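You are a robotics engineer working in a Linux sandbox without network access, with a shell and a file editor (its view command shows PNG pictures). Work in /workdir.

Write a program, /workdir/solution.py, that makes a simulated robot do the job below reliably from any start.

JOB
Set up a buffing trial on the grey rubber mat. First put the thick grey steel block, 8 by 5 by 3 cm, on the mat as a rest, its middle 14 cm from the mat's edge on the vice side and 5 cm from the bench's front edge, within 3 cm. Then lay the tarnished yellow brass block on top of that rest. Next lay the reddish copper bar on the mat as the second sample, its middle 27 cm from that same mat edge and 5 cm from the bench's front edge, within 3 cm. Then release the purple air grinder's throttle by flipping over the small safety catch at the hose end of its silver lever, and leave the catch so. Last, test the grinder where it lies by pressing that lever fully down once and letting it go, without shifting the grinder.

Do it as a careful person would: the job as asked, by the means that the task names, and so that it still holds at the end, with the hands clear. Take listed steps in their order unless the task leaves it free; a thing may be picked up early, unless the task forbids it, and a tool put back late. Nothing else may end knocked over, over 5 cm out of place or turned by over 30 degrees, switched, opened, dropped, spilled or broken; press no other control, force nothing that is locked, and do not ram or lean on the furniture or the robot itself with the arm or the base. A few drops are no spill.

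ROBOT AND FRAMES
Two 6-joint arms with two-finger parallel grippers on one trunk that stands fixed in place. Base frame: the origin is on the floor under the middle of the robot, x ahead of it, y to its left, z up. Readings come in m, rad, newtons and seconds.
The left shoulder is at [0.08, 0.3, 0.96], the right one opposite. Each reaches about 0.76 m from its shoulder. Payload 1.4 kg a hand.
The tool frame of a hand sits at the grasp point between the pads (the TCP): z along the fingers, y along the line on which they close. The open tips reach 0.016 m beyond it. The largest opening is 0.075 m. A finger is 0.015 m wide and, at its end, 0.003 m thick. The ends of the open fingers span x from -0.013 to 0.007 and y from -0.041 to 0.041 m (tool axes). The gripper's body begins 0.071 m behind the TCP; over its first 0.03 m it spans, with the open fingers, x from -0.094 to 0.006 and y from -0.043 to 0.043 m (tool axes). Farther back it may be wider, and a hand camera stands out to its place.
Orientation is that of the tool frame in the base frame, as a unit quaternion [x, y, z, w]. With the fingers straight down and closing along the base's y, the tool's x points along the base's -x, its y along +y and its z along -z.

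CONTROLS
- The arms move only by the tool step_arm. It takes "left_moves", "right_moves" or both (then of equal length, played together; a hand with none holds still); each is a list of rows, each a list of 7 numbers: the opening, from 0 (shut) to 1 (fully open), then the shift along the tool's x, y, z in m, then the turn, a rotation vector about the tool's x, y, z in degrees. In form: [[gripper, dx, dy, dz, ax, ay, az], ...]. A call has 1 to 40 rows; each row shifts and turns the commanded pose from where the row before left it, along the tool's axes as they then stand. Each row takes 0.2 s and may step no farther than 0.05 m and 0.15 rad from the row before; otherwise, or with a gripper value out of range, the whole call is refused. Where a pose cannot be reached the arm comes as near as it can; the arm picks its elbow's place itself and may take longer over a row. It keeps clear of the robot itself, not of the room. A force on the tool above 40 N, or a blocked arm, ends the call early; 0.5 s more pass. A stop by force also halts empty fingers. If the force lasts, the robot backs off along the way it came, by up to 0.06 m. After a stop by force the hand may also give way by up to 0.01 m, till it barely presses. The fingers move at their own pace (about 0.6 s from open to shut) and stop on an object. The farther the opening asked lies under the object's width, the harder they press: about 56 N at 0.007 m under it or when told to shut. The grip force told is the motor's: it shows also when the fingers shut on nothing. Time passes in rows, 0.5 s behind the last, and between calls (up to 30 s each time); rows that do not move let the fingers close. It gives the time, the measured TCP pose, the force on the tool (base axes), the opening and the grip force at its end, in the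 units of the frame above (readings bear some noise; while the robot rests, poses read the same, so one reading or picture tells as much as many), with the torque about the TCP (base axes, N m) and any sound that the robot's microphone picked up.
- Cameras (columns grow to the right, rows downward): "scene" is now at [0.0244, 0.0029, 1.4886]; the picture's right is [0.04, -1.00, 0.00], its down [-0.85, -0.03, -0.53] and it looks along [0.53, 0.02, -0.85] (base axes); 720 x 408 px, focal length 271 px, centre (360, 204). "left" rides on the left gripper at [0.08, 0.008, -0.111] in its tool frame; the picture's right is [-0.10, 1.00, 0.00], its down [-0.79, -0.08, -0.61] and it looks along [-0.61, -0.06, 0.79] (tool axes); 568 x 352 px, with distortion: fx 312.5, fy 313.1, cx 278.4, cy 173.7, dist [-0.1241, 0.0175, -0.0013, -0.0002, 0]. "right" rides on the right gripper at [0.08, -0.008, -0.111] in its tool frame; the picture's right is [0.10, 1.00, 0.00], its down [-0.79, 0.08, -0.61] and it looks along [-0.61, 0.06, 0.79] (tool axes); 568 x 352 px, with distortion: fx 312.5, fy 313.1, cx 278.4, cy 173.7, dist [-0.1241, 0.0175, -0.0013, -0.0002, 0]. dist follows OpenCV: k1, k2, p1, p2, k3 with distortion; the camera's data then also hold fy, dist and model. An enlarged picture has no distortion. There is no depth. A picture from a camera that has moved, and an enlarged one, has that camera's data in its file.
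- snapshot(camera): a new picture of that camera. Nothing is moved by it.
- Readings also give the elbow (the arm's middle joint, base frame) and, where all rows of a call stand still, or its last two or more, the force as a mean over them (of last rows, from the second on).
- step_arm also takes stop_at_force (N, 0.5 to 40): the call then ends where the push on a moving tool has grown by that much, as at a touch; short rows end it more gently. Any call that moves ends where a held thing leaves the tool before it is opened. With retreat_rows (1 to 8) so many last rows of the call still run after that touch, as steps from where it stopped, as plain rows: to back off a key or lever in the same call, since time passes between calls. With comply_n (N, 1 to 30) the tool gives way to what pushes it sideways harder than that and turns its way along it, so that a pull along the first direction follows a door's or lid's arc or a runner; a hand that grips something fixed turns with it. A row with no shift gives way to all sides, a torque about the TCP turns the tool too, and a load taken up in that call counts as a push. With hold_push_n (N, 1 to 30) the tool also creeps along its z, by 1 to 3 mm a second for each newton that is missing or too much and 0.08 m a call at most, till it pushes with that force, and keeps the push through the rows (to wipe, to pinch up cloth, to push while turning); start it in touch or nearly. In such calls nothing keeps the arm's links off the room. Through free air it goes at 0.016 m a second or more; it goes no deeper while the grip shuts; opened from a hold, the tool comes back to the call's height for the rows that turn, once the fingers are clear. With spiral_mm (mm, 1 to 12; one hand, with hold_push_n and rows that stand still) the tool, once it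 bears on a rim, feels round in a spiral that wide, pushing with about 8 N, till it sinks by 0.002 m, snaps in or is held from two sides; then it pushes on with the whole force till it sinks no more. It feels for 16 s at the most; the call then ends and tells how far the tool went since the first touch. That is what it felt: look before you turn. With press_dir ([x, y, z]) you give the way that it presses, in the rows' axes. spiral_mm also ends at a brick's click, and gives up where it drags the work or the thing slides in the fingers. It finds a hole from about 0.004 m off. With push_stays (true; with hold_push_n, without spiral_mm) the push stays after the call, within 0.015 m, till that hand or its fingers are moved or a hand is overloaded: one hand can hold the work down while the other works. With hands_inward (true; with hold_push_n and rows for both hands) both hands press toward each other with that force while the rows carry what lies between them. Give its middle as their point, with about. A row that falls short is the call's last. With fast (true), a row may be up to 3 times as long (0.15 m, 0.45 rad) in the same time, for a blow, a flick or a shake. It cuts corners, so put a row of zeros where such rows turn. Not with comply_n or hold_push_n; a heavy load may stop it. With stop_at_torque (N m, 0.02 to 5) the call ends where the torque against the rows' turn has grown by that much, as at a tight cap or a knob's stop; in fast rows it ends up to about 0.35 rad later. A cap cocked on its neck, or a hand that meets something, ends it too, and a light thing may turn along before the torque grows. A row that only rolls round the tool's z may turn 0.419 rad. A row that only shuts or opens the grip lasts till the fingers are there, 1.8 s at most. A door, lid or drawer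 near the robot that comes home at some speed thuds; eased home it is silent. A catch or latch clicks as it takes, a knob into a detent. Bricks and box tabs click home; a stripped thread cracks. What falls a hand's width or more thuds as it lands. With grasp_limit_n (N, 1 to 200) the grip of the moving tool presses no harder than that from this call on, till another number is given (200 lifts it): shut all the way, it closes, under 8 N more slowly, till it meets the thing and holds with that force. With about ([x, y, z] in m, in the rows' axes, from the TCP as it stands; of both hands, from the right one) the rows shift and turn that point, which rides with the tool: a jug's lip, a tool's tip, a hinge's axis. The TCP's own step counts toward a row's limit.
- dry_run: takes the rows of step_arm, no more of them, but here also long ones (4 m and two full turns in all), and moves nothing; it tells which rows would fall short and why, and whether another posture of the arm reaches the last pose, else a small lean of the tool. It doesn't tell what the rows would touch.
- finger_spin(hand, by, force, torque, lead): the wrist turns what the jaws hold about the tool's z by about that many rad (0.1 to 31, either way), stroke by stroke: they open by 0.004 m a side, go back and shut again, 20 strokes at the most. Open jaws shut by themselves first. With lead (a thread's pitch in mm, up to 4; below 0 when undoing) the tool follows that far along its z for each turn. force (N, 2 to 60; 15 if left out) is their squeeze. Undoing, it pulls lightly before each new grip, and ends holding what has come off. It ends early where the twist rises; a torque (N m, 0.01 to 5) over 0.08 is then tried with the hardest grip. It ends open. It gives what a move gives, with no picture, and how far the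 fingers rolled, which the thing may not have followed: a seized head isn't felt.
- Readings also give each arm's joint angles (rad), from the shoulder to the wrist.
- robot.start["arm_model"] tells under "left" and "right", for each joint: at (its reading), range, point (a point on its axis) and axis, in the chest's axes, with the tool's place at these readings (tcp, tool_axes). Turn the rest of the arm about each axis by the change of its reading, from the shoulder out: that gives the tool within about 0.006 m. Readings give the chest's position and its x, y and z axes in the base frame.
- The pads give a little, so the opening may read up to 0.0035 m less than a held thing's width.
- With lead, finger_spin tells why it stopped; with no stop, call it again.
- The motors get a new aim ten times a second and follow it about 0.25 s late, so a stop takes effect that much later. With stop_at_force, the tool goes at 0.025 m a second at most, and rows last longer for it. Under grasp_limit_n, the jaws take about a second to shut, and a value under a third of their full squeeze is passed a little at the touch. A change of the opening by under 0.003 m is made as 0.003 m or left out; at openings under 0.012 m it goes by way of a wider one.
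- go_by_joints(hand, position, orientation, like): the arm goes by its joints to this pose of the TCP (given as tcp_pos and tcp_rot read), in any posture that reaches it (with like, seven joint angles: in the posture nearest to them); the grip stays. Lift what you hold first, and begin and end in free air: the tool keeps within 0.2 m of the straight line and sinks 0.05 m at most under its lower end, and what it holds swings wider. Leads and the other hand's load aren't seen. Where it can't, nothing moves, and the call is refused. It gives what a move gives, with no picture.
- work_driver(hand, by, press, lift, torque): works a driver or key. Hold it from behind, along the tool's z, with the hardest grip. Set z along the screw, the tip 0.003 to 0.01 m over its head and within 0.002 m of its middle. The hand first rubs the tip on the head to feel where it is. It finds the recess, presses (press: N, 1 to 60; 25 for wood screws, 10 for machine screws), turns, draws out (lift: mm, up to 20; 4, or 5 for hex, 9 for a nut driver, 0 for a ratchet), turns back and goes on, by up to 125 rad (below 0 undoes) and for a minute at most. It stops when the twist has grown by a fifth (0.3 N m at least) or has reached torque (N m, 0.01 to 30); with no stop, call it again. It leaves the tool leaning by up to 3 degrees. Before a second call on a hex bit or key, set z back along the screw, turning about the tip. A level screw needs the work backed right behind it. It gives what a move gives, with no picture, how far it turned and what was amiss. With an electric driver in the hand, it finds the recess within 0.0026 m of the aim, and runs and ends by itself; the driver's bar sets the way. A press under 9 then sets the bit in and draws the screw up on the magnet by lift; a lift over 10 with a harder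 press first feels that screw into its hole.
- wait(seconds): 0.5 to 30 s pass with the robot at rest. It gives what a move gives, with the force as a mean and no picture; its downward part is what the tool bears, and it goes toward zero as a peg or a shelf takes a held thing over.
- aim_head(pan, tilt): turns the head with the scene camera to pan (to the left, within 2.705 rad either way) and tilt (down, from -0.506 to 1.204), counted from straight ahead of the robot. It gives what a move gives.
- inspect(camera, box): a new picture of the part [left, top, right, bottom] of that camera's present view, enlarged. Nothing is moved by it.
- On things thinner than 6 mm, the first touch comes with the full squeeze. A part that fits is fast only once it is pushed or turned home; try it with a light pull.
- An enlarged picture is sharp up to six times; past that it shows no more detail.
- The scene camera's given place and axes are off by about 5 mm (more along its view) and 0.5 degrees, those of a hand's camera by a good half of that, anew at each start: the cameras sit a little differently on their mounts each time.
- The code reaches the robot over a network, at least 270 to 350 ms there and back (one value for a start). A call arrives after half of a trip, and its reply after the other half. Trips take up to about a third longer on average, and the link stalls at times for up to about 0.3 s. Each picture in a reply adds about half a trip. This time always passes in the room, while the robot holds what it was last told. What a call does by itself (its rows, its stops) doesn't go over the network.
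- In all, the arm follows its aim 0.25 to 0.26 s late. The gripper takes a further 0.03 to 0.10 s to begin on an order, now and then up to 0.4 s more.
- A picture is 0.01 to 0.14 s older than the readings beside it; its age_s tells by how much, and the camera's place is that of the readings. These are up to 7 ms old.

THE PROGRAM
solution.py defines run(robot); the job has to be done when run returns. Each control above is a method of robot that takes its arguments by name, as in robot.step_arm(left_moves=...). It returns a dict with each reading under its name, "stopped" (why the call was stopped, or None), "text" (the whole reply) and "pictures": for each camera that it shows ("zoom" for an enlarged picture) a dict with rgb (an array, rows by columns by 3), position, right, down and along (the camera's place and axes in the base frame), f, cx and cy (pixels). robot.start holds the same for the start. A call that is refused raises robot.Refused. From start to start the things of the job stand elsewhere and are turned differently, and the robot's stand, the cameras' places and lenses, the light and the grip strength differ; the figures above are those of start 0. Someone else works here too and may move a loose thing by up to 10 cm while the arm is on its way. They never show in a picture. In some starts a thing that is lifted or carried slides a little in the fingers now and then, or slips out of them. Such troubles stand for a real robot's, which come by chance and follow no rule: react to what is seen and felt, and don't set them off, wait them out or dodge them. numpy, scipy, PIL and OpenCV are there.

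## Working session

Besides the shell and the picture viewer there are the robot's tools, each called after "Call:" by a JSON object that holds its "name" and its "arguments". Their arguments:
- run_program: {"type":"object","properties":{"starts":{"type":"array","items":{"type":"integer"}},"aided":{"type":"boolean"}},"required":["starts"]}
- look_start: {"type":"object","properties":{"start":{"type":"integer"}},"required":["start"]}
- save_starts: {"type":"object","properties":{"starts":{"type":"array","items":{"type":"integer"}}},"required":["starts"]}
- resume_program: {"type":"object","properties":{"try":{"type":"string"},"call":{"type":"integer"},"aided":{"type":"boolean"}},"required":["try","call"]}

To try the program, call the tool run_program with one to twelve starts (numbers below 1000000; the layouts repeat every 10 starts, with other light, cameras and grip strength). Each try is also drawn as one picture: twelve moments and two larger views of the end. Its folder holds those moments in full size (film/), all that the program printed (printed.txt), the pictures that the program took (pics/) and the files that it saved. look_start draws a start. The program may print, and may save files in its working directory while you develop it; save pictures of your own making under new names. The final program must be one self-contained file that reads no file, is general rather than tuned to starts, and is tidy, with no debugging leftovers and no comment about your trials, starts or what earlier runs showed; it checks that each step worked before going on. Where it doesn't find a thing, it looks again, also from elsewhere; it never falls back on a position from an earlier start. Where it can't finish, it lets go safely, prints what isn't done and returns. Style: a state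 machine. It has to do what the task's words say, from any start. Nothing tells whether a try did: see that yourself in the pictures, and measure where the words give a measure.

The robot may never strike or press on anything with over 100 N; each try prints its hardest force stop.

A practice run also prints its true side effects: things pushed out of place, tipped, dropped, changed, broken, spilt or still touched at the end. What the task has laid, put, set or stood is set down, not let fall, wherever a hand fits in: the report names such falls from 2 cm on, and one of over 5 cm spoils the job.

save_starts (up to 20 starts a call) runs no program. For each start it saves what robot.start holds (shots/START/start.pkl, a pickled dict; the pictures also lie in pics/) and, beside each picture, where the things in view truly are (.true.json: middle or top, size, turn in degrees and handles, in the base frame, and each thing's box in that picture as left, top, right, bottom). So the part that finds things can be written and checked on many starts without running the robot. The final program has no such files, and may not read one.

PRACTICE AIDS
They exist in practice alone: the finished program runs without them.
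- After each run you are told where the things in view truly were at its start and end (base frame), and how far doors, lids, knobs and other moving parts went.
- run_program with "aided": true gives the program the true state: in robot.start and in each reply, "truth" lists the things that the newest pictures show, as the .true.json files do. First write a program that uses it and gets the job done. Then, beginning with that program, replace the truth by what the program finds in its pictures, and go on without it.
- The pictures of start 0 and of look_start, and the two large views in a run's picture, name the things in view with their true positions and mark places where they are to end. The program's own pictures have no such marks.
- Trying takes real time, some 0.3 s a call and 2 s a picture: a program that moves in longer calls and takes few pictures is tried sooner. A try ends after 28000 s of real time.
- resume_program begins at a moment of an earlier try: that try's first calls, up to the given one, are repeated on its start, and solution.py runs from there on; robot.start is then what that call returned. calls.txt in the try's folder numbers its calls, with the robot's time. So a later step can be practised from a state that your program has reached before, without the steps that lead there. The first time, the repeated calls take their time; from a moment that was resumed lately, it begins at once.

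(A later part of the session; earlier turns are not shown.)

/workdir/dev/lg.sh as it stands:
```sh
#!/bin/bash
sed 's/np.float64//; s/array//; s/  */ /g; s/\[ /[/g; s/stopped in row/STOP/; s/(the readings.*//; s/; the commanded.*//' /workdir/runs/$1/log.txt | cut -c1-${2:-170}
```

Call:
{"name": "run_program", "arguments": {"starts": [67,68,69,70,44,32], "aided": true}}

```text
start 67: the program ran to its end; ended at 337 s after 166 calls; force stops 0; side effects: none; picture: runs/045_start67/film.png
truly, at the start (base frame, m): rough steel block middle [0.452, 0.2, 0.895], turned -15.0 degrees; rubber bench mat top [0.475, -0.16, 0.888], turned -90.0 degrees; tarnished brass block middle [0.562, 0.218, 0.89], turned 98.0 degrees; tarnished copper bar middle [0.486, 0.315, 0.888], turned 0.0 degrees; throttle lever middle [0.551, 0.001, 0.942], turned to -0.0 degrees (shut 0.0, open 10.0); vice handle middle [0.274, 0.438, 0.933], turned to -39.4 degrees (shut 0.0, open 360.0); vice jaw middle [0.368, 0.438, 0.955], slid to -0.0004 (shut -0.036, open 0.07); vice tommy bar middle [0.271, 0.48, 0.882], slid to -0.0 (shut 0.0, open 0.132); air hose coupler middle [0.53, -0.097, 0.908], turned -12.0 degrees; fine buffing disc middle [0.585, 0.157, 0.909], turned -12.0 degrees; grinder spindle middle [0.581, 0.136, 0.909], turned to 0.0 degrees (shut 0.0, open 360.0); coupler locking sleeve middle [0.534, -0.076, 0.908], slid to -0.0 (shut 0.0, open 0.005); rubber bench mat middle [0.631, -0.244, 0.884], turned -91.0 degrees; lamp power switch middle [0.379, 0.0, 0.767], turned to 14.0 degrees (shut -14.0, open 14.0); air die grinder middle [0.552, 0.007, 0.912], turned -12.0 degrees; stainless rag can middle [0.7, 0.34, 0.971], turned -90.0 degrees
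truly, at the end (base frame, m): rough steel block middle [0.449, -0.025, 0.903], turned -82.0 degrees; rubber bench mat top [0.475, -0.16, 0.888], turned -90.0 degrees; tarnished brass block middle [0.449, -0.025, 0.928], turned 113.0 degrees; tarnished copper bar middle [0.449, -0.158, 0.896], turned -68.0 degrees; throttle lever middle [0.548, 0.001, 0.943], turned to -0.0 degrees (shut 0.0, open 10.0); vice handle middle [0.274, 0.438, 0.933], turned to -39.4 degrees (shut 0.0, open 360.0); vice tommy bar middle [0.271, 0.48, 0.882], slid to -0.0 (shut 0.0, open 0.132); aluminium workpiece middle [0.38, 0.435, 1.023], turned -90.0 degrees; vice jaw middle [0.368, 0.438, 0.955], slid to -0.0004 (shut -0.036, open 0.07)
truly, parts that move: throttle lever turns from 0 (shut) to 10 (open) degrees: -0 at the start, -0 to -0 on the way, -0 at the end; vice handle turns from 0 (shut) to 360 (open) degrees: -39.4 at the start, -39.4 to -39.4 on the way, -39.4 at the end; vice jaw slides from -36 (shut) to 70 (open) mm: -0.4 at the start, -0.4 to -0.4 on the way, -0.4 at the end; vice tommy bar slides from 0 (shut) to 132 (open) mm: -0 at the start, -0 to -0 on the way, -0 at the end; grinder spindle turns from 0 (shut) to 360 (open) degrees: 0 at the start, 0 to 8301.6 on the way, 8301.6 at the end; coupler locking sleeve slides from 0 (shut) to 5 (open) mm: -0 at the start, -0 to -0 on the way, -0 at the end; lamp power switch turns from -14 (shut) to 14 (open) degrees: 14 at the start, 14 to 14 on the way, 14 at the end; throttle safety catch turns from 0 (shut) to 65 (open) degrees: -0 at the start, -0 to 64.5 on the way, 64.1 at the end
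press: the left arm was stopped in row 17 (left hand): the arm was blocked (hand on something outside); the commanded pose is now the measured one
All done.

start 68: the program ran to its end; ended at 490 s after 258 calls; force stops 0; side effects: none; picture: runs/045_start68/film.png
truly, at the start (base frame, m): rough steel block middle [0.49, 0.217, 0.895], turned -100.0 degrees; rubber bench mat top [0.525, -0.16, 0.888], turned -90.0 degrees; tarnished brass block middle [0.587, 0.221, 0.89], turned -116.0 degrees; tarnished copper bar middle [0.618, 0.291, 0.888], turned 0.0 degrees; throttle lever middle [0.601, 0.001, 0.942], turned to -0.0 degrees (shut 0.0, open 10.0); vice jaw middle [0.418, 0.438, 0.955], slid to -0.0004 (shut -0.036, open 0.07); vice handle middle [0.324, 0.438, 0.933], turned to -39.4 degrees (shut 0.0, open 360.0); vice tommy bar middle [0.321, 0.48, 0.882], slid to -0.0 (shut 0.0, open 0.132); aluminium workpiece middle [0.43, 0.435, 1.023], turned -90.0 degrees; air hose coupler middle [0.58, -0.097, 0.908], turned -12.0 degrees; fine buffing disc middle [0.635, 0.157, 0.909], turned -12.0 degrees; grinder spindle middle [0.631, 0.136, 0.909], turned to 0.0 degrees (shut 0.0, open 360.0); rubber bench mat middle [0.681, -0.244, 0.884], turned -91.0 degrees; coupler locking sleeve middle [0.584, -0.076, 0.908], slid to -0.0 (shut 0.0, open 0.005); lamp power switch middle [0.429, 0.0, 0.767], turned to 14.0 degrees (shut -14.0, open 14.0); air die grinder middle [0.602, 0.007, 0.912], turned -12.0 degrees
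truly, at the end (base frame, m): rough steel block middle [0.498, -0.026, 0.903], turned 105.0 degrees; rubber bench mat top [0.525, -0.16, 0.888], turned -90.0 degrees; tarnished brass block middle [0.498, -0.024, 0.928], turned -83.0 degrees; tarnished copper bar middle [0.502, -0.157, 0.896], turned -60.0 degrees; throttle safety catch middle [0.592, -0.024, 0.944], turned to 64.2 degrees (shut 0.0, open 65.0); throttle lever middle [0.599, 0.002, 0.942], turned to -0.0 degrees (shut 0.0, open 10.0); vice handle middle [0.324, 0.438, 0.933], turned to -39.4 degrees (shut 0.0, open 360.0); vice tommy bar middle [0.321, 0.48, 0.882], slid to -0.0 (shut 0.0, open 0.132); aluminium workpiece middle [0.43, 0.435, 1.023], turned -90.0 degrees; vice jaw middle [0.418, 0.438, 0.955], slid to -0.0004 (shut -0.036, open 0.07)
truly, parts that move: throttle lever turns from 0 (shut) to 10 (open) degrees: -0 at the start, -0 to -0 on the way, -0 at the end; vice jaw slides from -36 (shut) to 70 (open) mm: -0.4 at the start, -0.4 to -0.4 on the way, -0.4 at the end; vice handle turns from 0 (shut) to 360 (open) degrees: -39.4 at the start, -39.4 to -39.4 on the way, -39.4 at the end; vice tommy bar slides from 0 (shut) to 132 (open) mm: -0 at the start, -0 to -0 on the way, -0 at the end; grinder spindle turns from 0 (shut) to 360 (open) degrees: 0 at the start, 0 to 12861.3 on the way, 12861.3 at the end; coupler locking sleeve slides from 0 (shut) to 5 (open) mm: -0 at the start, -0 to -0 on the way, -0 at the end; lamp power switch turns from -14 (shut) to 14 (open) degrees: 14 at the start, 14 to 14 on the way, 14 at the end; throttle safety catch turns from 0 (shut) to 65 (open) degrees: -0 at the start, -0 to 64.2 on the way, 64.2 at the end
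lift: the left arm was stopped in row 21 (left hand): the held thing left the tool; the commanded pose is now the measured one
lift: the left arm was stopped in row 13 (left hand): the held thing left the tool; the commanded pose is now the measured one
carry: the left arm was stopped in row 5 (left hand): the held thing left the tool; the commanded pose is now the measured one
All done.

start 69: the program ran to its end; ended at 418 s after 197 calls; force stops 0; side effects: none; picture: runs/045_start69/film.png
truly, at the start (base frame, m): rough steel block middle [0.486, 0.148, 0.895], turned 71.0 degrees; rubber bench mat top [0.525, -0.21, 0.888], turned -90.0 degrees; tarnished brass block middle [0.638, 0.162, 0.89], turned -15.0 degrees; tarnished copper bar middle [0.591, 0.27, 0.888], turned 0.0 degrees; throttle lever middle [0.601, -0.049, 0.942], turned to -0.0 degrees (shut 0.0, open 10.0); vice jaw middle [0.418, 0.388, 0.955], slid to -0.0004 (shut -0.036, open 0.07); vice handle middle [0.324, 0.388, 0.933], turned to -39.4 degrees (shut 0.0, open 360.0); vice tommy bar middle [0.321, 0.43, 0.882], slid to -0.0 (shut 0.0, open 0.132); air hose coupler middle [0.58, -0.147, 0.908], turned -12.0 degrees; coupler locking sleeve middle [0.584, -0.126, 0.908], slid to -0.0 (shut 0.0, open 0.005); fine buffing disc middle [0.635, 0.107, 0.909], turned -12.0 degrees; lamp power switch middle [0.429, -0.05, 0.767], turned to 14.0 degrees (shut -14.0, open 14.0); grinder spindle middle [0.631, 0.086, 0.909], turned to 0.0 degrees (shut 0.0, open 360.0); rubber bench mat middle [0.681, -0.294, 0.884], turned -91.0 degrees; air die grinder middle [0.602, -0.043, 0.912], turned -12.0 degrees; steel bushing middle [0.725, 0.088, 0.888], turned -90.0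 degrees
truly, at the end (base frame, m): rough steel block middle [0.5, -0.075, 0.903], turned 82.0 degrees; rubber bench mat top [0.525, -0.21, 0.888], turned -90.0 degrees; tarnished brass block middle [0.501, -0.075, 0.928], turned -75.0 degrees; tarnished copper bar middle [0.5, -0.206, 0.896], turned 59.0 degrees; throttle lever middle [0.602, -0.049, 0.943], turned to -0.0 degrees (shut 0.0, open 10.0); vice handle middle [0.324, 0.388, 0.933], turned to -39.4 degrees (shut 0.0, open 360.0); vice tommy bar middle [0.321, 0.43, 0.882], slid to -0.0 (shut 0.0, open 0.132); aluminium workpiece middle [0.43, 0.385, 1.023], turned -90.0 degrees; vice jaw middle [0.418, 0.388, 0.955], slid to -0.0004 (shut -0.036, open 0.07)
truly, parts that move: throttle lever turns from 0 (shut) to 10 (open) degrees: -0 at the start, -0 to -0 on the way, -0 at the end; vice jaw slides from -36 (shut) to 70 (open) mm: -0.4 at the start, -0.4 to -0.4 on the way, -0.4 at the end; vice handle turns from 0 (shut) to 360 (open) degrees: -39.4 at the start, -39.4 to -39.4 on the way, -39.4 at the end; vice tommy bar slides from 0 (shut) to 132 (open) mm: -0 at the start, -0 to -0 on the way, -0 at the end; coupler locking sleeve slides from 0 (shut) to 5 (open) mm: -0 at the start, -0 to -0 on the way, -0 at the end; lamp power switch turns from -14 (shut) to 14 (open) degrees: 14 at the start, 14 to 14 on the way, 14 at the end; grinder spindle turns from 0 (shut) to 360 (open) degrees: 0 at the start, 0 to 12472.7 on the way, 12472.7 at the end; throttle safety catch turns from 0 (shut) to 65 (open) degrees: -0 at the start, -0 to 64.3 on the way, 64.3 at the end
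All done.

start 70: the program ran to its end; ended at 366 s after 180 calls; force stops 0; side effects: none; picture: runs/045_start70/film.png
truly, at the start (base frame, m): rough steel block middle [0.453, 0.228, 0.895], turned -55.0 degrees; rubber bench mat top [0.475, -0.16, 0.888], turned -90.0 degrees; tarnished brass block middle [0.605, 0.217, 0.89], turned 121.0 degrees; tarnished copper bar middle [0.508, 0.307, 0.888], turned 0.0 degrees; throttle lever middle [0.551, 0.001, 0.942], turned to -0.0 degrees (shut 0.0, open 10.0); vice handle middle [0.274, 0.438, 0.933], turned to -39.4 degrees (shut 0.0, open 360.0); vice jaw middle [0.368, 0.438, 0.955], slid to -0.0004 (shut -0.036, open 0.07); vice tommy bar middle [0.271, 0.48, 0.882], slid to -0.0 (shut 0.0, open 0.132); air hose coupler middle [0.53, -0.097, 0.908], turned -12.0 degrees; fine buffing disc middle [0.585, 0.157, 0.909], turned -12.0 degrees; coupler locking sleeve middle [0.534, -0.076, 0.908], slid to -0.0 (shut 0.0, open 0.005); grinder spindle middle [0.581, 0.136, 0.909], turned to 0.0 degrees (shut 0.0, open 360.0); rubber bench mat middle [0.631, -0.244, 0.884], turned -91.0 degrees; lamp power switch middle [0.379, 0.0, 0.767], turned to 14.0 degrees (shut -14.0, open 14.0); air die grinder middle [0.552, 0.007, 0.912], turned -12.0 degrees; stainless rag can middle [0.7, 0.34, 0.971], turned -90.0 degrees
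truly, at the end (base frame, m): rough steel block middle [0.447, -0.029, 0.903], turned -85.0 degrees; rubber bench mat top [0.475, -0.16, 0.888], turned -90.0 degrees; tarnished brass block middle [0.449, -0.037, 0.928], turned 96.0 degrees; tarnished copper bar middle [0.453, -0.155, 0.896], turned -67.0 degrees; throttle safety catch middle [0.548, -0.025, 0.944], turned to 64.7 degrees (shut 0.0, open 65.0); throttle lever middle [0.553, 0.001, 0.943], turned to -0.0 degrees (shut 0.0, open 10.0); vice handle middle [0.274, 0.438, 0.933], turned to -39.4 degrees (shut 0.0, open 360.0); vice tommy bar middle [0.271, 0.48, 0.882], slid to -0.0 (shut 0.0, open 0.132); aluminium workpiece middle [0.38, 0.435, 1.023], turned -90.0 degrees; vice jaw middle [0.368, 0.438, 0.955], slid to -0.0004 (shut -0.036, open 0.07)
truly, parts that move: throttle lever turns from 0 (shut) to 10 (open) degrees: -0 at the start, -0 to -0 on the way, -0 at the end; vice handle turns from 0 (shut) to 360 (open) degrees: -39.4 at the start, -39.4 to -39.4 on the way, -39.4 at the end; vice jaw slides from -36 (shut) to 70 (open) mm: -0.4 at the start, -0.4 to -0.4 on the way, -0.4 at the end; vice tommy bar slides from 0 (shut) to 132 (open) mm: -0 at the start, -0 to -0 on the way, -0 at the end; coupler locking sleeve slides from 0 (shut) to 5 (open) mm: -0 at the start, -0 to -0 on the way, -0 at the end; grinder spindle turns from 0 (shut) to 360 (open) degrees: 0 at the start, 0 to 13801.7 on the way, 13801.7 at the end; lamp power switch turns from -14 (shut) to 14 (open) degrees: 14 at the start, 14 to 14 on the way, 14 at the end; throttle safety catch turns from 0 (shut) to 65 (open) degrees: -0 at the start, -0 to 64.7 on the way, 64.7 at the end
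All done.

start 44: the program ran to its end; ended at 371 s after 196 calls; force stops 0; side effects: none; picture: runs/045_start44/film.png
truly, at the start (base frame, m): rough steel block middle [0.424, 0.205, 0.895], turned 96.0 degrees; rubber bench mat top [0.475, -0.16, 0.888], turned -90.0 degrees; tarnished brass block middle [0.519, 0.216, 0.89], turned -33.0 degrees; tarnished copper bar middle [0.544, 0.318, 0.888], turned 0.0 degrees; throttle lever middle [0.551, 0.001, 0.942], turned to -0.0 degrees (shut 0.0, open 10.0); vice handle middle [0.274, 0.438, 0.933], turned to -39.4 degrees (shut 0.0, open 360.0); vice jaw middle [0.368, 0.438, 0.955], slid to -0.0004 (shut -0.036, open 0.07); vice tommy bar middle [0.271, 0.48, 0.882], slid to -0.0 (shut 0.0, open 0.132); air hose coupler middle [0.53, -0.097, 0.908], turned -12.0 degrees; fine buffing disc middle [0.585, 0.157, 0.909], turned -12.0 degrees; coupler locking sleeve middle [0.534, -0.076, 0.908], slid to -0.0 (shut 0.0, open 0.005); grinder spindle middle [0.581, 0.136, 0.909], turned to 0.0 degrees (shut 0.0, open 360.0); rubber bench mat middle [0.631, -0.244, 0.884], turned -91.0 degrees; lamp power switch middle [0.379, 0.0, 0.767], turned to 14.0 degrees (shut -14.0, open 14.0); air die grinder middle [0.552, 0.007, 0.912], turned -12.0 degrees; stainless rag can middle [0.7, 0.34, 0.971], turned -90.0 degrees
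truly, at the end (base frame, m): rough steel block middle [0.448, -0.027, 0.903], turned -74.0 degrees; rubber bench mat top [0.475, -0.16, 0.888], turned -90.0 degrees; tarnished brass block middle [0.449, -0.033, 0.928], turned -74.0 degrees; tarnished copper bar middle [0.451, -0.155, 0.896], turned -67.0 degrees; throttle lever middle [0.551, 0.001, 0.943], turned to -0.0 degrees (shut 0.0, open 10.0); vice handle middle [0.274, 0.438, 0.933], turned to -39.4 degrees (shut 0.0, open 360.0); vice tommy bar middle [0.271, 0.48, 0.882], slid to -0.0 (shut 0.0, open 0.132); aluminium workpiece middle [0.38, 0.435, 1.023], turned -90.0 degrees; vice jaw middle [0.368, 0.438, 0.955], slid to -0.0004 (shut -0.036, open 0.07)
truly, parts that move: throttle lever turns from 0 (shut) to 10 (open) degrees: -0 at the start, -0 to -0 on the way, -0 at the end; vice handle turns from 0 (shut) to 360 (open) degrees: -39.4 at the start, -39.4 to -39.4 on the way, -39.4 at the end; vice jaw slides from -36 (shut) to 70 (open) mm: -0.4 at the start, -0.4 to -0.4 on the way, -0.4 at the end; vice tommy bar slides from 0 (shut) to 132 (open) mm: -0 at the start, -0 to -0 on the way, -0 at the end; coupler locking sleeve slides from 0 (shut) to 5 (open) mm: -0 at the start, -0 to -0 on the way, -0 at the end; grinder spindle turns from 0 (shut) to 360 (open) degrees: 0 at the start, 0 to 13205.5 on the way, 13205.5 at the end; lamp power switch turns from -14 (shut) to 14 (open) degrees: 14 at the start, 14 to 14 on the way, 14 at the end; throttle safety catch turns from 0 (shut) to 65 (open) degrees: -0 at the start, -0 to 64.6 on the way, 64.6 at the end
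All done.

start 32: the program ran to its end; ended at 351 s after 177 calls; force stops 0; side effects: none; picture: runs/045_start32/film.png
truly, at the start (base frame, m): rough steel block middle [0.511, 0.207, 0.895], turned -173.0 degrees; rubber bench mat top [0.525, -0.16, 0.888], turned -90.0 degrees; tarnished brass block middle [0.606, 0.208, 0.89], turned -180.0 degrees; tarnished copper bar middle [0.568, 0.281, 0.888], turned 0.0 degrees; throttle lever middle [0.601, 0.001, 0.942], turned to -0.0 degrees (shut 0.0, open 10.0); vice jaw middle [0.418, 0.438, 0.955], slid to -0.0004 (shut -0.036, open 0.07); vice handle middle [0.324, 0.438, 0.933], turned to -39.4 degrees (shut 0.0, open 360.0); vice tommy bar middle [0.321, 0.48, 0.882], slid to -0.0 (shut 0.0, open 0.132); aluminium workpiece middle [0.43, 0.435, 1.023], turned -90.0 degrees; air hose coupler middle [0.58, -0.097, 0.908], turned -12.0 degrees; fine buffing disc middle [0.635, 0.157, 0.909], turned -12.0 degrees; grinder spindle middle [0.631, 0.136, 0.909], turned to 0.0 degrees (shut 0.0, open 360.0); rubber bench mat middle [0.681, -0.244, 0.884], turned -91.0 degrees; coupler locking sleeve middle [0.584, -0.076, 0.908], slid to -0.0 (shut 0.0, open 0.005); lamp power switch middle [0.429, 0.0, 0.767], turned to 14.0 degrees (shut -14.0, open 14.0); air die grinder middle [0.602, 0.007, 0.912], turned -12.0 degrees
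truly, at the end (base frame, m): rough steel block middle [0.498, -0.026, 0.903], turned 105.0 degrees; rubber bench mat top [0.525, -0.16, 0.888], turned -90.0 degrees; tarnished brass block middle [0.502, -0.028, 0.928], turned 104.0 degrees; tarnished copper bar middle [0.495, -0.158, 0.896], turned -60.0 degrees; throttle lever middle [0.601, 0.001, 0.943], turned to -0.0 degrees (shut 0.0, open 10.0); vice handle middle [0.324, 0.438, 0.933], turned to -39.4 degrees (shut 0.0, open 360.0); vice tommy bar middle [0.321, 0.48, 0.882], slid to -0.0 (shut 0.0, open 0.132); aluminium workpiece middle [0.43, 0.435, 1.023], turned -90.0 degrees; vice jaw middle [0.418, 0.438, 0.955], slid to -0.0004 (shut -0.036, open 0.07)
truly, parts that move: throttle lever turns from 0 (shut) to 10 (open) degrees: -0 at the start, -0 to -0 on the way, -0 at the end; vice jaw slides from -36 (shut) to 70 (open) mm: -0.4 at the start, -0.4 to -0.4 on the way, -0.4 at the end; vice handle turns from 0 (shut) to 360 (open) degrees: -39.4 at the start, -39.4 to -39.4 on the way, -39.4 at the end; vice tommy bar slides from 0 (shut) to 132 (open) mm: -0 at the start, -0 to -0 on the way, -0 at the end; grinder spindle turns from 0 (shut) to 360 (open) degrees: 0 at the start, 0 to 13884.6 on the way, 13884.6 at the end; coupler locking sleeve slides from 0 (shut) to 5 (open) mm: -0 at the start, -0 to -0 on the way, -0 at the end; lamp power switch turns from -14 (shut) to 14 (open) degrees: 14 at the start, 14 to 14 on the way, 14 at the end; throttle safety catch turns from 0 (shut) to 65 (open) degrees: -0 at the start, -0 to 65 on the way, 65 at the end
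All done.
```

```bash
cd /workdir; dev/lg.sh 045_start68 170 | head -230
```

```text
 t 1.3 l set_opening<withdraw n1 p[395.4 300.7 885.4] lag[0. 0.1 0. ][0. 0. 0.1] w29.4 
 t 7.5 l follow<withdraw n25 p[190.4 488.9 1061.1] lag[-1.5 0.6 0.9][0.1 0.5 0.2] w29.4 
 t 8.9 l set_opening<begin n1 p[192.1 491.2 1061.5] lag[0.2 2.9 1.3][0.5 -0. 0.3] w74.9 
MOUNT d01 left True [-0.2 -1.6 1.2]
 t 12.1 r set_opening<withdraw n1 p[397.8 -301.8 884.2] lag[0. -0.4 0. ][0. 0. 0.] w30.1 
 t 18.3 r follow<withdraw n25 p[190.9 -490. 1060.2] lag[-1. -1.5 0. ][-0.4 0.5 -0. ] w30.1 
 t 19.5 r set_opening<begin n1 p[190.9 -490.4 1060.5] lag[-1. -1.9 0.3][-0.5 0.4 -0.3] w74.9 
MOUNT d02 right True [-1.9 3.7 3.8]
 confirm steel 0.87 [-0.5 0.5 0. ]
 confirm steel 0.87 [1.6 1.2 0. ]
 confirm steel 0.8 [4.4 -0.3 0. ]
 confirm brass 0.95 [0.2 0.2 -0. ]
 confirm brass 0.95 [-0.1 0.1 0. ]
 confirm brass 0.95 [3. -0.5 -0. ]
 confirm copper 0.9 [-0.3 -0. 0. ]
 confirm copper 0.9 [10.1 0.1 0. ]
 confirm copper 0.81 [1.5 3. -0. ]
SURVEY d03 28s edge [454.3 109.4 880. ] -1.1 vice [-0.1 321.4 -0. ] grinder (([158.5, -90.8, 29. ]), '76 roll -0 lean -10') steel[40.8 102.7 15. ]79 brass[138.2 106.5 10.
PLAN steel a0 left q 0 t40 s-10 l0 to [50. -140. 23.] -76 2s
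 t 41.0 l set_opening<look_out n1 p[192.1 491.5 1061.8] lag[0.2 3.2 1.6][0.6 -0. 0.4] w74.9 T[490. 217. 895.]
 t 45.4 l follow<travel n15 p[447.3 160.4 1010.3] lag[-0.9 -0.1 0.2][-0. 0.3 0. ] w74.9 T[490. 217. 895.]
MATCH d04 True firm 0.95 err [2.9 -9.2 1. ][-2.9 -0.7 0.1] step 9.7 3.0 seen 0.28
REFIND steel (([0.2, -0.6, 0. ]), (0.0), np.float64(0.91))
PLAN steel a0 left q 0 t45 s-12 l-7 to [50. -140. 23.] -84 1s
 t 50.8 l set_opening<reach n1 p[450.4 151. 1011.5] lag[-0.7 -0.3 0.4][-0.1 0.2 -0. ] w74.9 T[490. 217. 895.]
 t 53.4 l follow<travel n5 p[475.5 172.6 941.4] lag[0.2 0.2 -0.8][0.2 0.4 -0.2] w74.9 T[490. 217. 895.]
MATCH d05 True firm 0.93 err [3.3 -6.9 -4.1][-3. -0.7 0.4] step 3.3 0.1 seen 0.29
REFIND steel (([-0.2, -0.5, 0. ]), (-0.1), np.float64(0.89))
 t 58.3 l close_in<approach n6 p[487. 190.1 921.6] lag[1.6 -0.4 -0.3][0.3 -0. 0.1] w74.9 T[490. 217. 895.]
 t 60.1 l close_in<approach n5 p[492.2 205.4 902.5] lag[0.2 0.9 -3.6][0.4 0.4 0.1] w74.9 T[490. 217. 895.]
 t 61.3 l close_in<approach n2 p[497.1 208.6 902.4] lag[0.8 0.6 -1.4][0.3 -0. 0.3] w74.9 T[490. 217. 895.]
 t 62.5 l close_in<settle n1 p[496.8 209. 900.8] lag[1. 0.7 -1.2][0.4 0. -0. ] w74.9 T[490. 217. 895.]
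 t 64.2 l set_opening<grip n1 p[496.3 209.1 901.3] lag[0.5 0.8 -0.8][0.2 0.1 -0.1] w50.8 T[491. 217. 897.]
 t 69.5 l lift<lift n22 p[507.4 219.8 958.1] lag[10.6 10.6 28. ][3.1 -5.7 0.3] w0.0 STOP 21 (left hand): the held thing left the tool
PRINT lift: the left arm was STOP 21 (left hand): the held thing left the tool
 t 70.7 l relax<recover n2 p[507.4 219.9 958.2] lag[0. 0.1 0.1][0. 0. 0.] w0.0 T[491. 220. 895.]
 t 72.2 l set_opening<let_go n1 p[507.5 220.2 958.2] lag[0.1 0.4 0.1][0. 0. 0.] w71.4 T[491. 220. 895.]
 t 77.1 l follow<travel n17 p[200.5 490.6 1062.2] lag[-0.7 -0.2 1.3][0.2 -0.2 0.1] w71.4 T[491. 220. 895.]
 confirm steel 0.89 [0.8 4.2 -0. ]
 confirm brass 0.95 [-0. -0. -0.]
 confirm copper 0.9 [0. 0.1 0. ]
SURVEY d06 7s edge [454.3 109.4 880. ] -1.1 vice [-0.1 321.4 -0. ] grinder (([158.5, -90.8, 29. ]), '76 roll 0 lean -10') steel[41.6 105.9 15. ]68 brass[138.2 106.5 10. ]
PLAN steel a0 left q 0 t40 s-10 l0 to [50. -140. 23.] -76 1s
 t 83.2 l set_opening<look_out n1 p[200.3 490.9 1062.1] lag[-0.9 0.1 1.2][0. -0.1 0.1] w74.9 T[491. 220. 895.]
 t 87.6 l follow<travel n15 p[440.1 155.4 1002.2] lag[-1.4 0.1 -0.2][0.2 -0. -0. ] w74.9 T[491. 220. 895.]
MATCH d07 True firm 0.95 err [2.3 -9.9 0.1][-3. -0.2 0.3] step 3.6 0.4 seen 0.21
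REFIND steel (([-0. , -0.7, 0. ]), (-0.1), np.float64(0.9))
PLAN steel a0 left q 0 t40 s-10 l0 to [50. -140. 23.] -76 1s
 t 92.6 l set_opening<reach n1 p[439.2 153.1 1005.1] lag[-1.3 -0.1 -0. ][0.2 -0. -0. ] w74.9 T[491. 220. 895.]
 t 94.6 l follow<travel n4 p[479.5 179. 944.4] lag[2. -2.3 2.2][-0.2 -0.5 -0.1] w74.9 T[491. 220. 895.]
MATCH d08 True firm 0.94 err [2.9 -10. -2.2][-2.7 -0.7 0.2] step 1.7 0.4 seen 0.18
REFIND steel (([0.9, -0.5, 0. ]), (-2.2), np.float64(0.93))
 t 99.8 l close_in<approach n7 p[486.5 200. 916.9] lag[0.4 0.3 -0.1][0.1 0.1 0.3] w74.9 T[491. 220. 895.]
 t101.6 l close_in<approach n4 p[495.5 209.8 903.6] lag[-0.3 0.9 1.2][0.3 -0.3 0.2] w74.9 T[491. 220. 895.]
 t102.8 l close_in<approach n2 p[498. 213.6 896.3] lag[-1.4 1.1 1.3][0.2 0.1 -0.1] w74.9 T[491. 220. 895.]
 t104.5 l set_opening<grip n1 p[498.1 214.2 896.2] lag[-1.3 1.7 1.2][0.4 0.2 -0. ] w50.0 T[489. 219. 895.]
 t109.8 l lift<lift n22 p[497.6 216.7 923.6] lag[-0.5 3.5 -0.5][1.2 0.2 0.3] w50.0 T[489. 222. 922.]
 t116.3 l follow<travel n27 p[493.3 -6.4 964. ] lag[-1.1 -0.4 2. ][-0.1 -0.1 -0.1] w50.0 T[490. 9. 962.]
LOAD d09 [-2.9 4.5 0.3] [0. -1. 0.] 0.84
MATCH d10 True firm 0.92 err [3.5 -6. 7. ][-2.4 0.3 -0.5] step 5.7 0.2 seen 0.29
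 t122.0 l close_in<lay n8 p[507.5 -37.2 936.9] lag[2.1 -1.3 4.3][-0.1 -0.7 -0.2] w50.0 T[501. -25. 932.]
 t123.5 l close_in<settle n2 p[504.3 -36.1 924.8] lag[1.4 -0.9 0.4][0.1 -0.5 -0. ] w50.0 T[498. -24. 919.]
 t128.2 l relax<lay n19 p[505.2 -37.6 909.5] lag[1. -1.1 4.1][-0.6 -0.4 0.3] w50.0 T[498. -26. 904.]
 t129.4 l set_opening<let_go n1 p[505.1 -37.4 909.1] lag[0.9 -0.9 3.7][-0.4 -0.4 0.4] w71.1 T[498. -26. 903.]
 t131.6 l follow<park n6 p[497.5 -4.7 955.4] lag[0.4 1. -3.3][0.5 0.6 0.1] w71.1 T[498. -26. 903.]
 t138.1 l follow<travel n24 p[197.6 489.1 1065.2] lag[-1.6 -0.6 1.2][0.2 0. -0.1] w71.1 T[498. -26. 903.]
 confirm steel 0.84 [1. -2.5 0. ]
 confirm brass 0.95 [-0. 0. -0.]
 confirm copper 0.9 [0. 0. 0.]
SURVEY d11 8s edge [454.3 109.4 880. ] -1.1 vice [-0.1 321.4 -0. ] grinder (([158.5, -90.8, 29. ]), '76 roll 0 lean -11') steel[51.1 -142.5 23. ]-76 brass[138.2 106.6 10.
PLAN brass a0 left q 3 t40 s0 l0 to [51.1 -142.5 48. ] 89 2s
 t144.6 l set_opening<look_out n1 p[197.1 489. 1065.4] lag[-2.1 -0.8 1.5][-0. 0.2 0.2] w74.9 T[587. 221. 890.]
 t150.8 l follow<travel n22 p[529.7 245.7 1005.3] lag[-1.9 0.7 0.3][0.1 0. 0.3] w74.9 T[587. 221. 890.]
MATCH d12 True firm 0.92 err [6.6 -2.4 7.3][-2.2 -1.1 -0.4] step 3.1 0.1 seen 0.76
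REFIND brass (([0.2, 0.6, 0. ]), (-0.1), np.float64(0.97))
PLAN brass a0 left q 3 t45 s0 l6 to [51.1 -142.5 48. ] 97 2s
 t156.9 l set_opening<reach n1 p[530.7 247.1 1007.1] lag[-2. -0.1 0.3][0.1 -0. 0.1] w74.9 T[587. 221. 890.]
 t158.8 l follow<travel n4 p[548.7 231. 940. ] lag[-0.5 -0.2 -1.7][0.3 -0. 0.1] w74.9 T[587. 221. 890.]
MATCH d13 True firm 0.96 err [5.9 -2.1 6.3][-2.4 -1.2 -1.5] step 2.9 0.6 seen 0.66
REFIND brass (([0.1, -0. , -0. ]), (-0.6), np.float64(0.97))
 t164.5 l close_in<approach n6 p[570.2 224.2 923.4] lag[0. 0.1 0.4][0.5 -0.2 0. ] w74.9 T[587. 221. 890.]
 t166.3 l close_in<approach n5 p[582.4 219.5 904. ] lag[-1.3 1.4 -0.8][0.3 -0.1 0.2] w74.9 T[587. 221. 890.]
 t167.5 l close_in<approach n2 p[590.7 215.1 901.3] lag[0.3 0.4 0.9][0.1 -0.1 0.2] w74.9 T[587. 221. 890.]
 t169.1 l close_in<settle n1 p[590.3 215.8 900.8] lag[1.2 0.4 1.8][0.2 -0.5 0.2] w74.9 T[587. 221. 890.]
 t170.5 l close_in<settle n1 p[590.2 216.1 900.7] lag[2.1 0.5 2.7][0.1 -0.7 0.2] w74.9 T[587. 221. 890.]
 t172.2 l set_opening<grip n1 p[590.1 216.6 900.6] lag[2. 1. 2.6][0.1 -0.7 0.4] w60.2 T[587. 220. 890.]
 t176.0 l lift<lift n15 p[587.2 218.4 926.1] lag[-1.5 1.7 -2.4][0.2 0.4 0.4] w60.2 T[583. 219. 916.]
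 t181.8 l follow<travel n22 p[467.2 -38.6 994.7] lag[-0.8 -0.6 -0.2][0.5 0.1 -0. ] w60.2 T[465. -34. 981.]
LOAD d14 [-0.5 -0.9 -2.1] [0. 1.3 -0. ] 0.91
MATCH d15 True firm 0.93 err [2.2 -9.6 -2.6][-2.4 0.3 -0.6] step 5.6 0.9 seen 0.38
REFIND steel (([1.9, 0.4, 0. ]), (-0.1), np.float64(0.92))
 t187.6 l close_in<lay n7 p[499.3 -31.3 968.4] lag[-0.1 1.5 -1.9][0.5 0. 0.4] w60.2 T[498. -25. 959.]
 t188.8 l close_in<settle n2 p[499.5 -33.4 965.2] lag[0.5 1.1 -0. ][0.3 0. 0. ] w60.2 T[498. -27. 956.]
 t190.2 l close_in<settle n1 p[498.5 -34.4 960. ] lag[0.2 0.2 -2.7][0.2 0. -0. ] w60.2 T[498. -26. 950.]
 t193.2 l relax<lay n11 p[498.8 -33.5 941.4] lag[-0.1 0.4 -0.4][0.1 -0.1 -0. ] w60.2 T[498. -26. 931.]
 t194.4 l set_opening<let_go n1 p[498.8 -33.4 941.2] lag[-0.1 0.4 -0.6][0.2 -0.1 0. ] w74.9 T[498. -24. 928.]
 t196.4 l follow<park n6 p[462.6 -38.2 982.2] lag[-0.8 -0.8 -6. ][0.5 0.6 -0. ] w74.9 T[498. -24. 928.]
 t203.1 l follow<travel n23 p[197.1 491.1 1064.2] lag[-2.2 -1.4 0.8][0. 0.1 0.3] w74.9 T[498. -24. 928.]
 confirm brass 0.98 [-2.1 1.6 0. ]
 confirm steel 0.75 [-1.1 -0.1 -0. ]
 confirm steel 0.53 [1.1 0.1 0. ]
 confirm steel 0.48 [1.2 -2.6 0. ]
 confirm brass 0.98 [-0.2 -0. -0. ]
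 confirm copper 0.9 [0. 0. 0.]
SURVEY d16 12s edge [454.3 109.4 880. ] -1.1 vice [-0.1 321.4 -0. ] grinder (([158.5, -90.8, 29. ]), '76 roll -0 lean -10') steel[51.8 -142.1 23. ]-75 brass[50.7 -140.5 4
PLAN copper a0 left q 0 t49 s0 l0 to [50. -270. 16.] -61 1s
 t210.7 l set_opening<look_out n1 p[197.2 491.3 1064.6] lag[-2.1 -1.2 1.2][0. 0.1 0.3] w74.9 T[618. 291. 888.]
 t216.2 l follow<travel n18 p[542.1 284.3 1024.4] lag[-1.4 -0.4 0. ][0.1 0.4 0.1] w74.9 T[618. 291. 888.]
MATCH d17 True firm 0.96 err [7.7 -3. 2.5][-3. -2.2 -1. ] step 2.5 1.2 seen 0.22
REFIND copper (([0. , -0.7, -0. ]), (-0.1), np.float64(0.92))
PLAN copper a0 left q 0 t49 s0 l0 to [50. -270. 16.] -61 1s
 t221.1 l set_opening<reach n1 p[543.7 286.1 1026.1] lag[-1.1 -0.1 0.2][0.1 0.2 0.1] w45.8 T[618. 291. 888.]
 t223.5 l follow<travel n5 p[575.1 283.9 931.1] lag[0. 0.3 -3.5][0.1 0.1 0.3] w45.8 T[618. 291. 888.]
MATCH d18 True firm 0.98 err [7.3 -2.9 5. ][-2.5 -1.9 -1.9] step 1.4 0.3 seen 0.07
REFIND copper (([-0.4, -0.2, 0. ]), (-0.3), np.float64(0.9))
 t228.2 l close_in<approach n6 p[595.3 283.1 917.6] lag[-2.2 0.2 -1. ][0.1 0.5 0.4] w45.8 T[618. 291. 888.]
 t230.2 l close_in<approach n6 p[614.1 282.9 900.8] lag[-2.1 0.1 -0.8][0.1 0.3 0.3] w45.8 T[618. 291. 888.]
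 t231.4 l close_in<approach n2 p[619.5 282.6 894.9] lag[-2.6 -0. -1.3][0.1 0.2 0.1] w45.8 T[618. 291. 888.]
 t233.3 l set_opening<grip n1 p[619.7 283. 895. ] lag[-2.4 0.4 -1.1][0.3 0.2 0.3] w24.8 T[618. 289. 888.]
 t236.9 l lift<lift n13 p[627.4 283.3 946.2] lag[7.2 0.4 20.6][0.2 -3.5 0.4] w0.0 STOP 13 (left hand): the held thing left the tool
PRINT lift: the left arm was STOP 13 (left hand): the held thing left the tool
 t238.1 l relax<recover n2 p[626.7 283.6 944.9] lag[-0.7 0.3 -1.3][-0.1 0.4 0.1] w0.0 T[616. 292. 888.]
 t239.5 l set_opening<let_go n1 p[627.2 283.4 945.4] lag[-0.2 0.1 -0.8][-0. 0.1 0.1] w45.5 T[616. 292. 888.]
 t241.6 l follow<park n6 p[590. 284.1 986.5] lag[2.4 0.2 -1.4][-0.1 -0.2 -0.2] w45.5 T[616. 292. 888.]
 t247.2 l follow<travel n21 p[203.1 494.5 1066.1] lag[1. 0.4 -0.8][0.1 0.2 -0.1] w45.5 T[616. 292. 888.]
 confirm brass 0.98 [0. 0.1 0. ]
 confirm steel 0.75 [0. -0.1 0. ]
 confirm steel 0.52 [0.7 -0.3 0. ]
 confirm steel 0.64 [0. -1.5 -0. ]
 confirm steel 0.49 [1.4 -2.5 0. ]
 confirm brass 0.98 [-0. -0.1 -0. ]
 confirm copper 0.9 [-1.1 2.2 -0. ]
SURVEY d19 12s edge [454.3 109.4 880. ] -1.1 vice [-0.1 321.4 -0. ] grinder (([158.5, -90.8, 29. ]), '76 roll 0 lean -10') steel[51.8 -142.2 23. ]-75 brass[50.7 -140.5 48
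PLAN copper a0 left q 0 t49 s0 l0 to [50. -270. 16.] -61 1s
 t255.4 l set_opening<look_out n1 p[202.5 495.3 1066.1] lag[0.5 1.1 -0.8][-0.1 0.2 0.2] w74.5 T[616. 292. 888.]
 t260.5 l follow<travel n18 p[558.1 261.4 1003.3] lag[-1.1 0.7 0.2][-0. 0.2 -0.1] w74.5 T[616. 292. 888.]
MATCH d20 True firm 0.98 err [6.4 -2.1 1.4][-3.8 -2.3 -1.1] step 2.7 0.9 seen 0.08
REFIND copper (([0.1, -0.3, 0. ]), (0.1), np.float64(0.92))
PLAN copper a0 left q 0 t49 s0 l0 to [50. -270. 16.] -61 1s
 t266.4 l set_opening<reach n1 p[557.5 263.2 1003.3] lag[0.3 0.7 0.4][0.1 -0.1 0. ] w45.5 T[616. 292. 888.]
 t268.4 l follow<travel n5 p[573.5 287.5 931.2] lag[-0.4 0.4 -3.4][0. 0.4 0. ] w45.5 T[616. 292. 888.]
MATCH d21 True firm 0.97 err [8.6 -4.8 4.3][-2.7 -2.2 -2. ] step 5.0 0.6 seen 0.09
REFIND copper (([-0.4, -0.3, -0. ]), (-0.5), np.float64(0.9))
 t273.2 l close_in<approach n6 p[595. 285.2 918.6] lag[-1.6 -0.3 0.2][-0.2 0.3 -0. ] w45.5 T[616. 292. 888.]
 t275.2 l close_in<approach n6 p[613. 285.4 899.5] lag[-1.3 0.1 -0.8][-0.2 0.3 0.1] w45.5 T[616. 292. 888.]
 t276.4 l close_in<approach n2 p[620.3 284.2 896.8] lag[0.3 -0.2 0.7][-0. 0.1 0.1] w45.5 T[616. 292. 888.]
 t278.0 l close_in<settle n1 p[618.5 284.9 893.6] lag[-0.2 0.2 -1.3][-0. 0.1 -0.1] w45.5 T[616. 292. 888.]
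 t279.6 l close_in<settle n1 p[618.1 284.3 893.6] lag[-0.8 -0.1 -2.7][0. 0.2 -0.2] w45.5 T[616. 292. 888.]
 t280.8 l set_opening<grip n1 p[617.6 284.6 893.6] lag[-1.3 0.2 -2.7][0.1 0.4 -0. ] w24.8 T[616. 292. 888.]
 t284.2 l lift<lift n13 p[617.2 285.4 918.9] lag[-0.8 0.9 -5.2][-0.1 0.7 0. ] w24.8 T[616. 292. 913.]
 t285.8 l close_in<settle n2 p[619.4 285.1 926.5] lag[0.2 1.2 -2.7][-0.1 0.3 -0. ] w24.8 T[618. 292. 921.]
 t289.0 l follow<travel n29 p[594.4 224.5 984.7] lag[109.1 351.7 24.2][-2. -4.9 49.8] w0.0 STOP 5 (left hand): the held thing left the tool
PRINT carry: the left arm was STOP 5 (left hand): the held thing left the tool
 t290.2 l relax<recover n2 p[594.4 224.5 984.7] lag[0. 0. 0.][0. 0. 0.] w0.0 T[599. 256. 888.]
 t291.4 l set_opening<let_go n1 p[594.4 224.6 984.7] lag[0. 0.1 0. ][0. 0. 0.] w45.8 T[599. 256. 888.]
 t293.4 l follow<park n6 p[555.9 231.8 1025.3] lag[1.2 -0.7 -1. ][-0.2 -0.1 -0.1] w45.8 T[599. 256. 888.]
 t298.5 l follow<travel n17 p[203.8 490.5 1065.4] lag[0.9 -0.9 -0.5][-0. -0.1 -0.2] w45.8 T[599. 256. 888.]
 confirm brass 0.98 [-0.1 0.1 0. ]
 confirm steel 0.84 [-2.1 -0.5 -0. ]
 confirm brass 0.98 [0.1 -0. -0. ]
 confirm copper 0.2 [7.7 -6.2 -0. ]
 confirm copper 0.9 [0.2 -0.1 0. ]
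 confirm copper 0.9 [1.7 5.4 0. ]
 confirm copper 0.64 [-0.1 -0. 0. ]
SURVEY d22 13s edge [454.3 109.4 880. ] -1.1 vice [-0.1 321.4 -0. ] grinder (([158.5, -90.8, 29. ]), '76 roll 0 lean -11') steel[49.7 -142.8 23. ]-76 brass[50.7 -140.5 48
PLAN copper a0 left q 2 t49 s0 l0 to [50. -270. 16.] 119 1s
 t306.9 l set_opening<look_out n1 p[203.9 490.5 1065.8] lag[1. -0.9 -0.1][-0. -0.1 -0.2] w74.5 T[599. 256. 888.]
 t313.1 l follow<travel n22 p[525.6 259.5 995.2] lag[-0.9 -0.9 -0.2][-0. 0.3 -0.2] w74.5 T[599. 256. 888.]
MATCH d23 True firm 0.95 err [8.9 -3.4 4.1][-2.8 -1.4 -1.6] step 2.4 0.6 seen 0.41
REFIND copper (([0.2, -0.7, -0. ]), (-0.4), np.float64(0.92))
PLAN copper a0 left q 2 t49 s0 l0 to [50. -270. 16.] 119 1s
 t318.0 l set_opening<reach n1 p[527.9 261.6 996.6] lag[1.4 -1.2 0.9][-0. -0.3 -0.3] w45.8 T[599. 256. 888.]
 t319.8 l follow<travel n4 p[556.7 254.7 939.8] lag[0.5 -0.9 5. ][-0.2 -0.2 -0.1] w45.8 T[599. 256. 888.]
MATCH d24 True firm 0.98 err [6.8 -2.3 6.3][-2.2 -1.4 -1.9] step 1.9 0.4 seen 0.31
REFIND copper (([0.3, 0.4, 0. ]), (-0.0), np.float64(0.91))
 t325.0 l close_in<approach n7 p[576.7 252.2 909.2] lag[-1.9 -1.5 -0.9][-0.1 0.5 0. ] w45.8 T[599. 256. 888.]
 t326.8 l close_in<approach n5 p[596.1 250. 900.3] lag[-1.2 -1.5 -1. ][0. 0.5 -0. ] w45.8 T[599. 256. 888.]
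 t328.1 l close_in<approach n2 p[600.2 248.6 895. ] lag[-2.3 -1.9 -1.4][-0.1 0.4 -0.4] w45.8 T[599. 256. 888.]
 t329.8 l set_opening<grip n1 p[600.3 249.1 895.1] lag[-2.2 -1.4 -1.3][0.2 0.4 -0.2] w24.8 T[599. 254. 888.]
 t333.2 l lift<lift n13 p[598.9 247.3 920.1] lag[-1.8 -1.7 -3.9][0. 0.7 0. ] w24.8 T[597. 252. 913.]
 t340.9 l follow<travel n30 p[480.3 -130. 959.5] lag[-0.4 -1.2 1.5][0.1 0.2 -0.1] w24.8 T[477. -133. 949.]
LOAD d25 [-1.9 0.4 0.7] [0. -0.5 0. ] 0.97
MATCH d26 True firm 0.96 err [-2.7 -5.6 3.1][-2.3 -0.1 -1.5] step 5.3 0.6 seen 0.17
 t346.1 l close_in<lay n7 p[496.5 -155.3 932.1] lag[-1.3 -0.3 0.8][0.2 -0.1 -0.1] w24.8 T[500. -155. 923.]
 t347.7 l close_in<settle n2 p[497.9 -158. 926.8] lag[-0.7 -2.4 1.2][-0.1 -0.3 -0.1] w24.8 T[502. -158. 918.]
 t350.9 l relax<lay n12 p[498.6 -156.8 904.9] lag[-0.1 -2.5 3.6][-0.4 -0.5 -0.1] w24.8 T[502. -157. 896.]
 t352.1 l set_opening<let_go n1 p[499.5 -156. 904.7] lag[0.8 -1.7 3.4][-0.4 -0.6 -0. ] w45.8 T[502. -157. 896.]
 t354.3 l follow<park n6 p[480.4 -123.9 945.4] lag[-0.6 -1.2 -3.7][0.2 0.1 0.1] w45.8 T[502. -157. 896.]
 t362.3 l follow<travel n29 p[199.3 495.2 1066. ] lag[0.8 -0.5 0. ][-0. 0.3 0. ] w45.8 T[502. -157. 896.]
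 confirm brass 0.98 [0. -0. 0.]
 confirm steel 0.84 [-0.1 -0.1 -0. ]
 confirm brass 0.98 [0.1 0. -0. ]
 confirm copper 0.97 [4.9 -4.1 0. ]
SURVEY d27 8s edge [454.3 109.4 880. ] -1.1 vice [-0.1 321.4 -0. ] grinder (([158.5, -90.8, 29. ]), '76 roll 0 lean -10') steel[49.7 -142.8 23. ]-76 brass[50.8 -140.5 48.
TOUCH left [-90. 0. 119.]
 t368.4 l set_opening<look_out n1 p[198.8 494.9 1065.8] lag[0.3 -0.8 -0.2][-0.1 0.3 0.2] w74.5 T[502. -157. 896.]
 t375.1 l follow<travel n23 p[485.2 4.2 1015.6] lag[1. -2.8 -0.8][-0. -0.1 0.1] w74.5 T[502. -157. 896.]
MATCH d28 True firm 0.95 err [-0. -8.8 1.2][-2.5 -0.1 -0.7] step 1.5 0.4 seen 0.43
 t380.0 l set_opening<come_over n1 p[485.6 1.9 1015.9] lag[1.3 -3.9 -1.6][-0.1 -0.3 -0.1] w19.9 T[502. -157. 896.]
 t382.0 l follow<travel n5 p[573.9 -50.2 996.5] lag[-1.2 -2.4 0.4][0.3 0.2 -0.1] w19.9 T[502. -157. 896.]
 t383.8 l close_in<come_over n5 p[589.4 -48.3 978.5] lag[0. -1.1 -0.1][0.3 0.2 0.1] w19.9 T[502. -157. 896.]
MATCH d29 True firm 0.97 err [0.8 -9.7 0.6][-2. -1. -2.] step 2.2 0.5 seen 0.29
 t388.2 l close_in<settle n1 p[589.3 -50.7 978.3] lag[1. -2. -0.8][0.1 -0. -0.1] w19.9 T[502. -157. 896.]
 t389.5 l close_in<settle n1 p[589.1 -50. 977.8] lag[1.6 -2.1 -1.9][0.2 -0.1 -0.1] w19.9 T[502. -157. 896.]
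 t390.7 l close_in<settle n1 p[586.9 -48.7 976.3] lag[0.1 -1.1 -4.3][0.5 0.3 -0.2] w19.9 T[502. -157. 896.]
 t392.3 l close_in<pinch n4 p[588. -47.1 964.1] lag[-0.9 -2. 0.4][0.4 0.3 -0.2] w19.9 T[502. -157. 896.]
MATCH d30 True firm 0.97 err [1. -9.6 0.3][-1.9 -0.9 -1.6] step 0.4 0.4 seen 0.27
 t396.4 l close_in<steer_to n1 p[589.2 -46.6 962.3] lag[-0.6 -2.1 2.6][0.2 0. 0.1] w19.9 T[502. -157. 896.]
 steer tip [-63.5 -2.3 42.9] w19.9 F0.0 [3.6 -3.9 0. ] c -0.0 l -0.0 g [0. 0. 0.] roll 0
MATCH d31 True firm 0.96 err [1.2 -9.8 0.1][-1.6 -0.9 -1.4] step 0.4 0.3 seen 0.28
 t400.3 l close_in<steer_to n1 p[589.1 -45.6 954.8] lag[-0.6 -1.3 -2.5][0.2 0.4 0.1] w19.9 T[502. -157. 896.]
 steer tip [-62.6 -1.8 35.2] w19.9 F0.0 [3.3 -4.3 -0.1] c -0.0 l -0.0 g [0. 0. 0.] roll 0
MATCH d32 True firm 0.96 err [1.1 -9.2 0.5][-2. -0.8 -1.5] step 0.6 0.4 seen 0.28
 t405.0 l close_in<steer_to n1 p[588.8 -45.1 956.1] lag[-0.7 -0.3 -5. ][0.4 0.4 -0.1] w19.9 T[502. -157. 896.]
 steer tip [-62.2 -1.6 36.5] w19.9 F0.0 [0.9 -1.2 -1. ] c -0.0 l -0.0 g [0. 0. 0.] roll 0
MATCH d33 True firm 0.95 err [1.9 -7.7 0.6][-2.4 -1. -1.3] step 1.7 0.4 seen 0.25
 t409.6 l close_in<steer_to n1 p[590.3 -46.3 965.1] lag[0.5 -0.9 1.4][-0. -0.1 -0.1] w19.9 T[502. -157. 896.]
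 steer tip [-63. -3.3 45.6] w19.9 F0.0 [-0.2 0.7 1.1] c -0.0 l -0.0 g [0. 0. 0.] roll 0
MATCH d34 True firm 0.97 err [2. -6.8 1. ][-2. -1. -1.5] step 1.0 0.4 seen 0.26
 t414.4 l close_in<steer_to n1 p[589.8 -46. 964.8] lag[0.8 -0.8 5.4][-0. -0.4 -0.2] w19.9 T[502. -157. 896.]
 steer tip [-62.9 -2.7 45.4] w19.9 F0.0 [-0.2 0.7 2. ] c -0.0 l -0.0 g [0. 0. 0.] roll 0
 t415.6 l set_opening<pinch n1 p[590.1 -45.3 964.2] lag[1.1 -0.1 4.9][0.1 -0.5 0.4] w1.8 T[502. -157. 896.]
 t420.5 l twist_catch<flip n20 p[595.1 -20.7 958.9] lag[3.2 2.4 -4.8][0.9 0. 1.1] w1.8 T[502. -157. 896.]
 twist tip [-45.8 -1.8 41.5] w1.8 F0.0 [3.8 -1.9 -2.1] c 53.8 l -0.0 g [-0.2 1. 1. ] roll 1
 t422.1 l twist_catch<flip n2 p[593.4 -18.6 956.8] lag[1.6 2.5 -5.6][1.3 0.1 0.5] w1.8 T[502. -157. 896.]
 twist tip [-44.9 0.5 40. ] w1.8 F0.0 [2.9 -1.7 0. ] c 58.5 l -0.0 g [-0.7 2.9 1. ] roll 1
 t423.3 l twist_catch<flip n2 p[592. -18.2 955.7] lag[0.3 1.8 -5.8][1.4 0.2 0.4] w2.1 T[502. -157. 896.]
 twist tip [-45.2 1.9 39.3] w2.1 F0.0 [-3.3 2.4 0.8] c 61.2 l -0.0 g [0. 4.1 1. ] roll 1
 t424.5 l twist_catch<flip n2 p[592.6 -16.3 954.8] lag[0.9 2.7 -5.9][1.7 0.1 0.5] w2.1 heard: click T[502. -157. 896.]
 twist tip [-43.6 1.9 38.7] w2.1 F0.0 [1.8 -1.7 0.5] c 63.9 l -0.0 g [0. 4.1 1. ] roll 1 heard: click
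```

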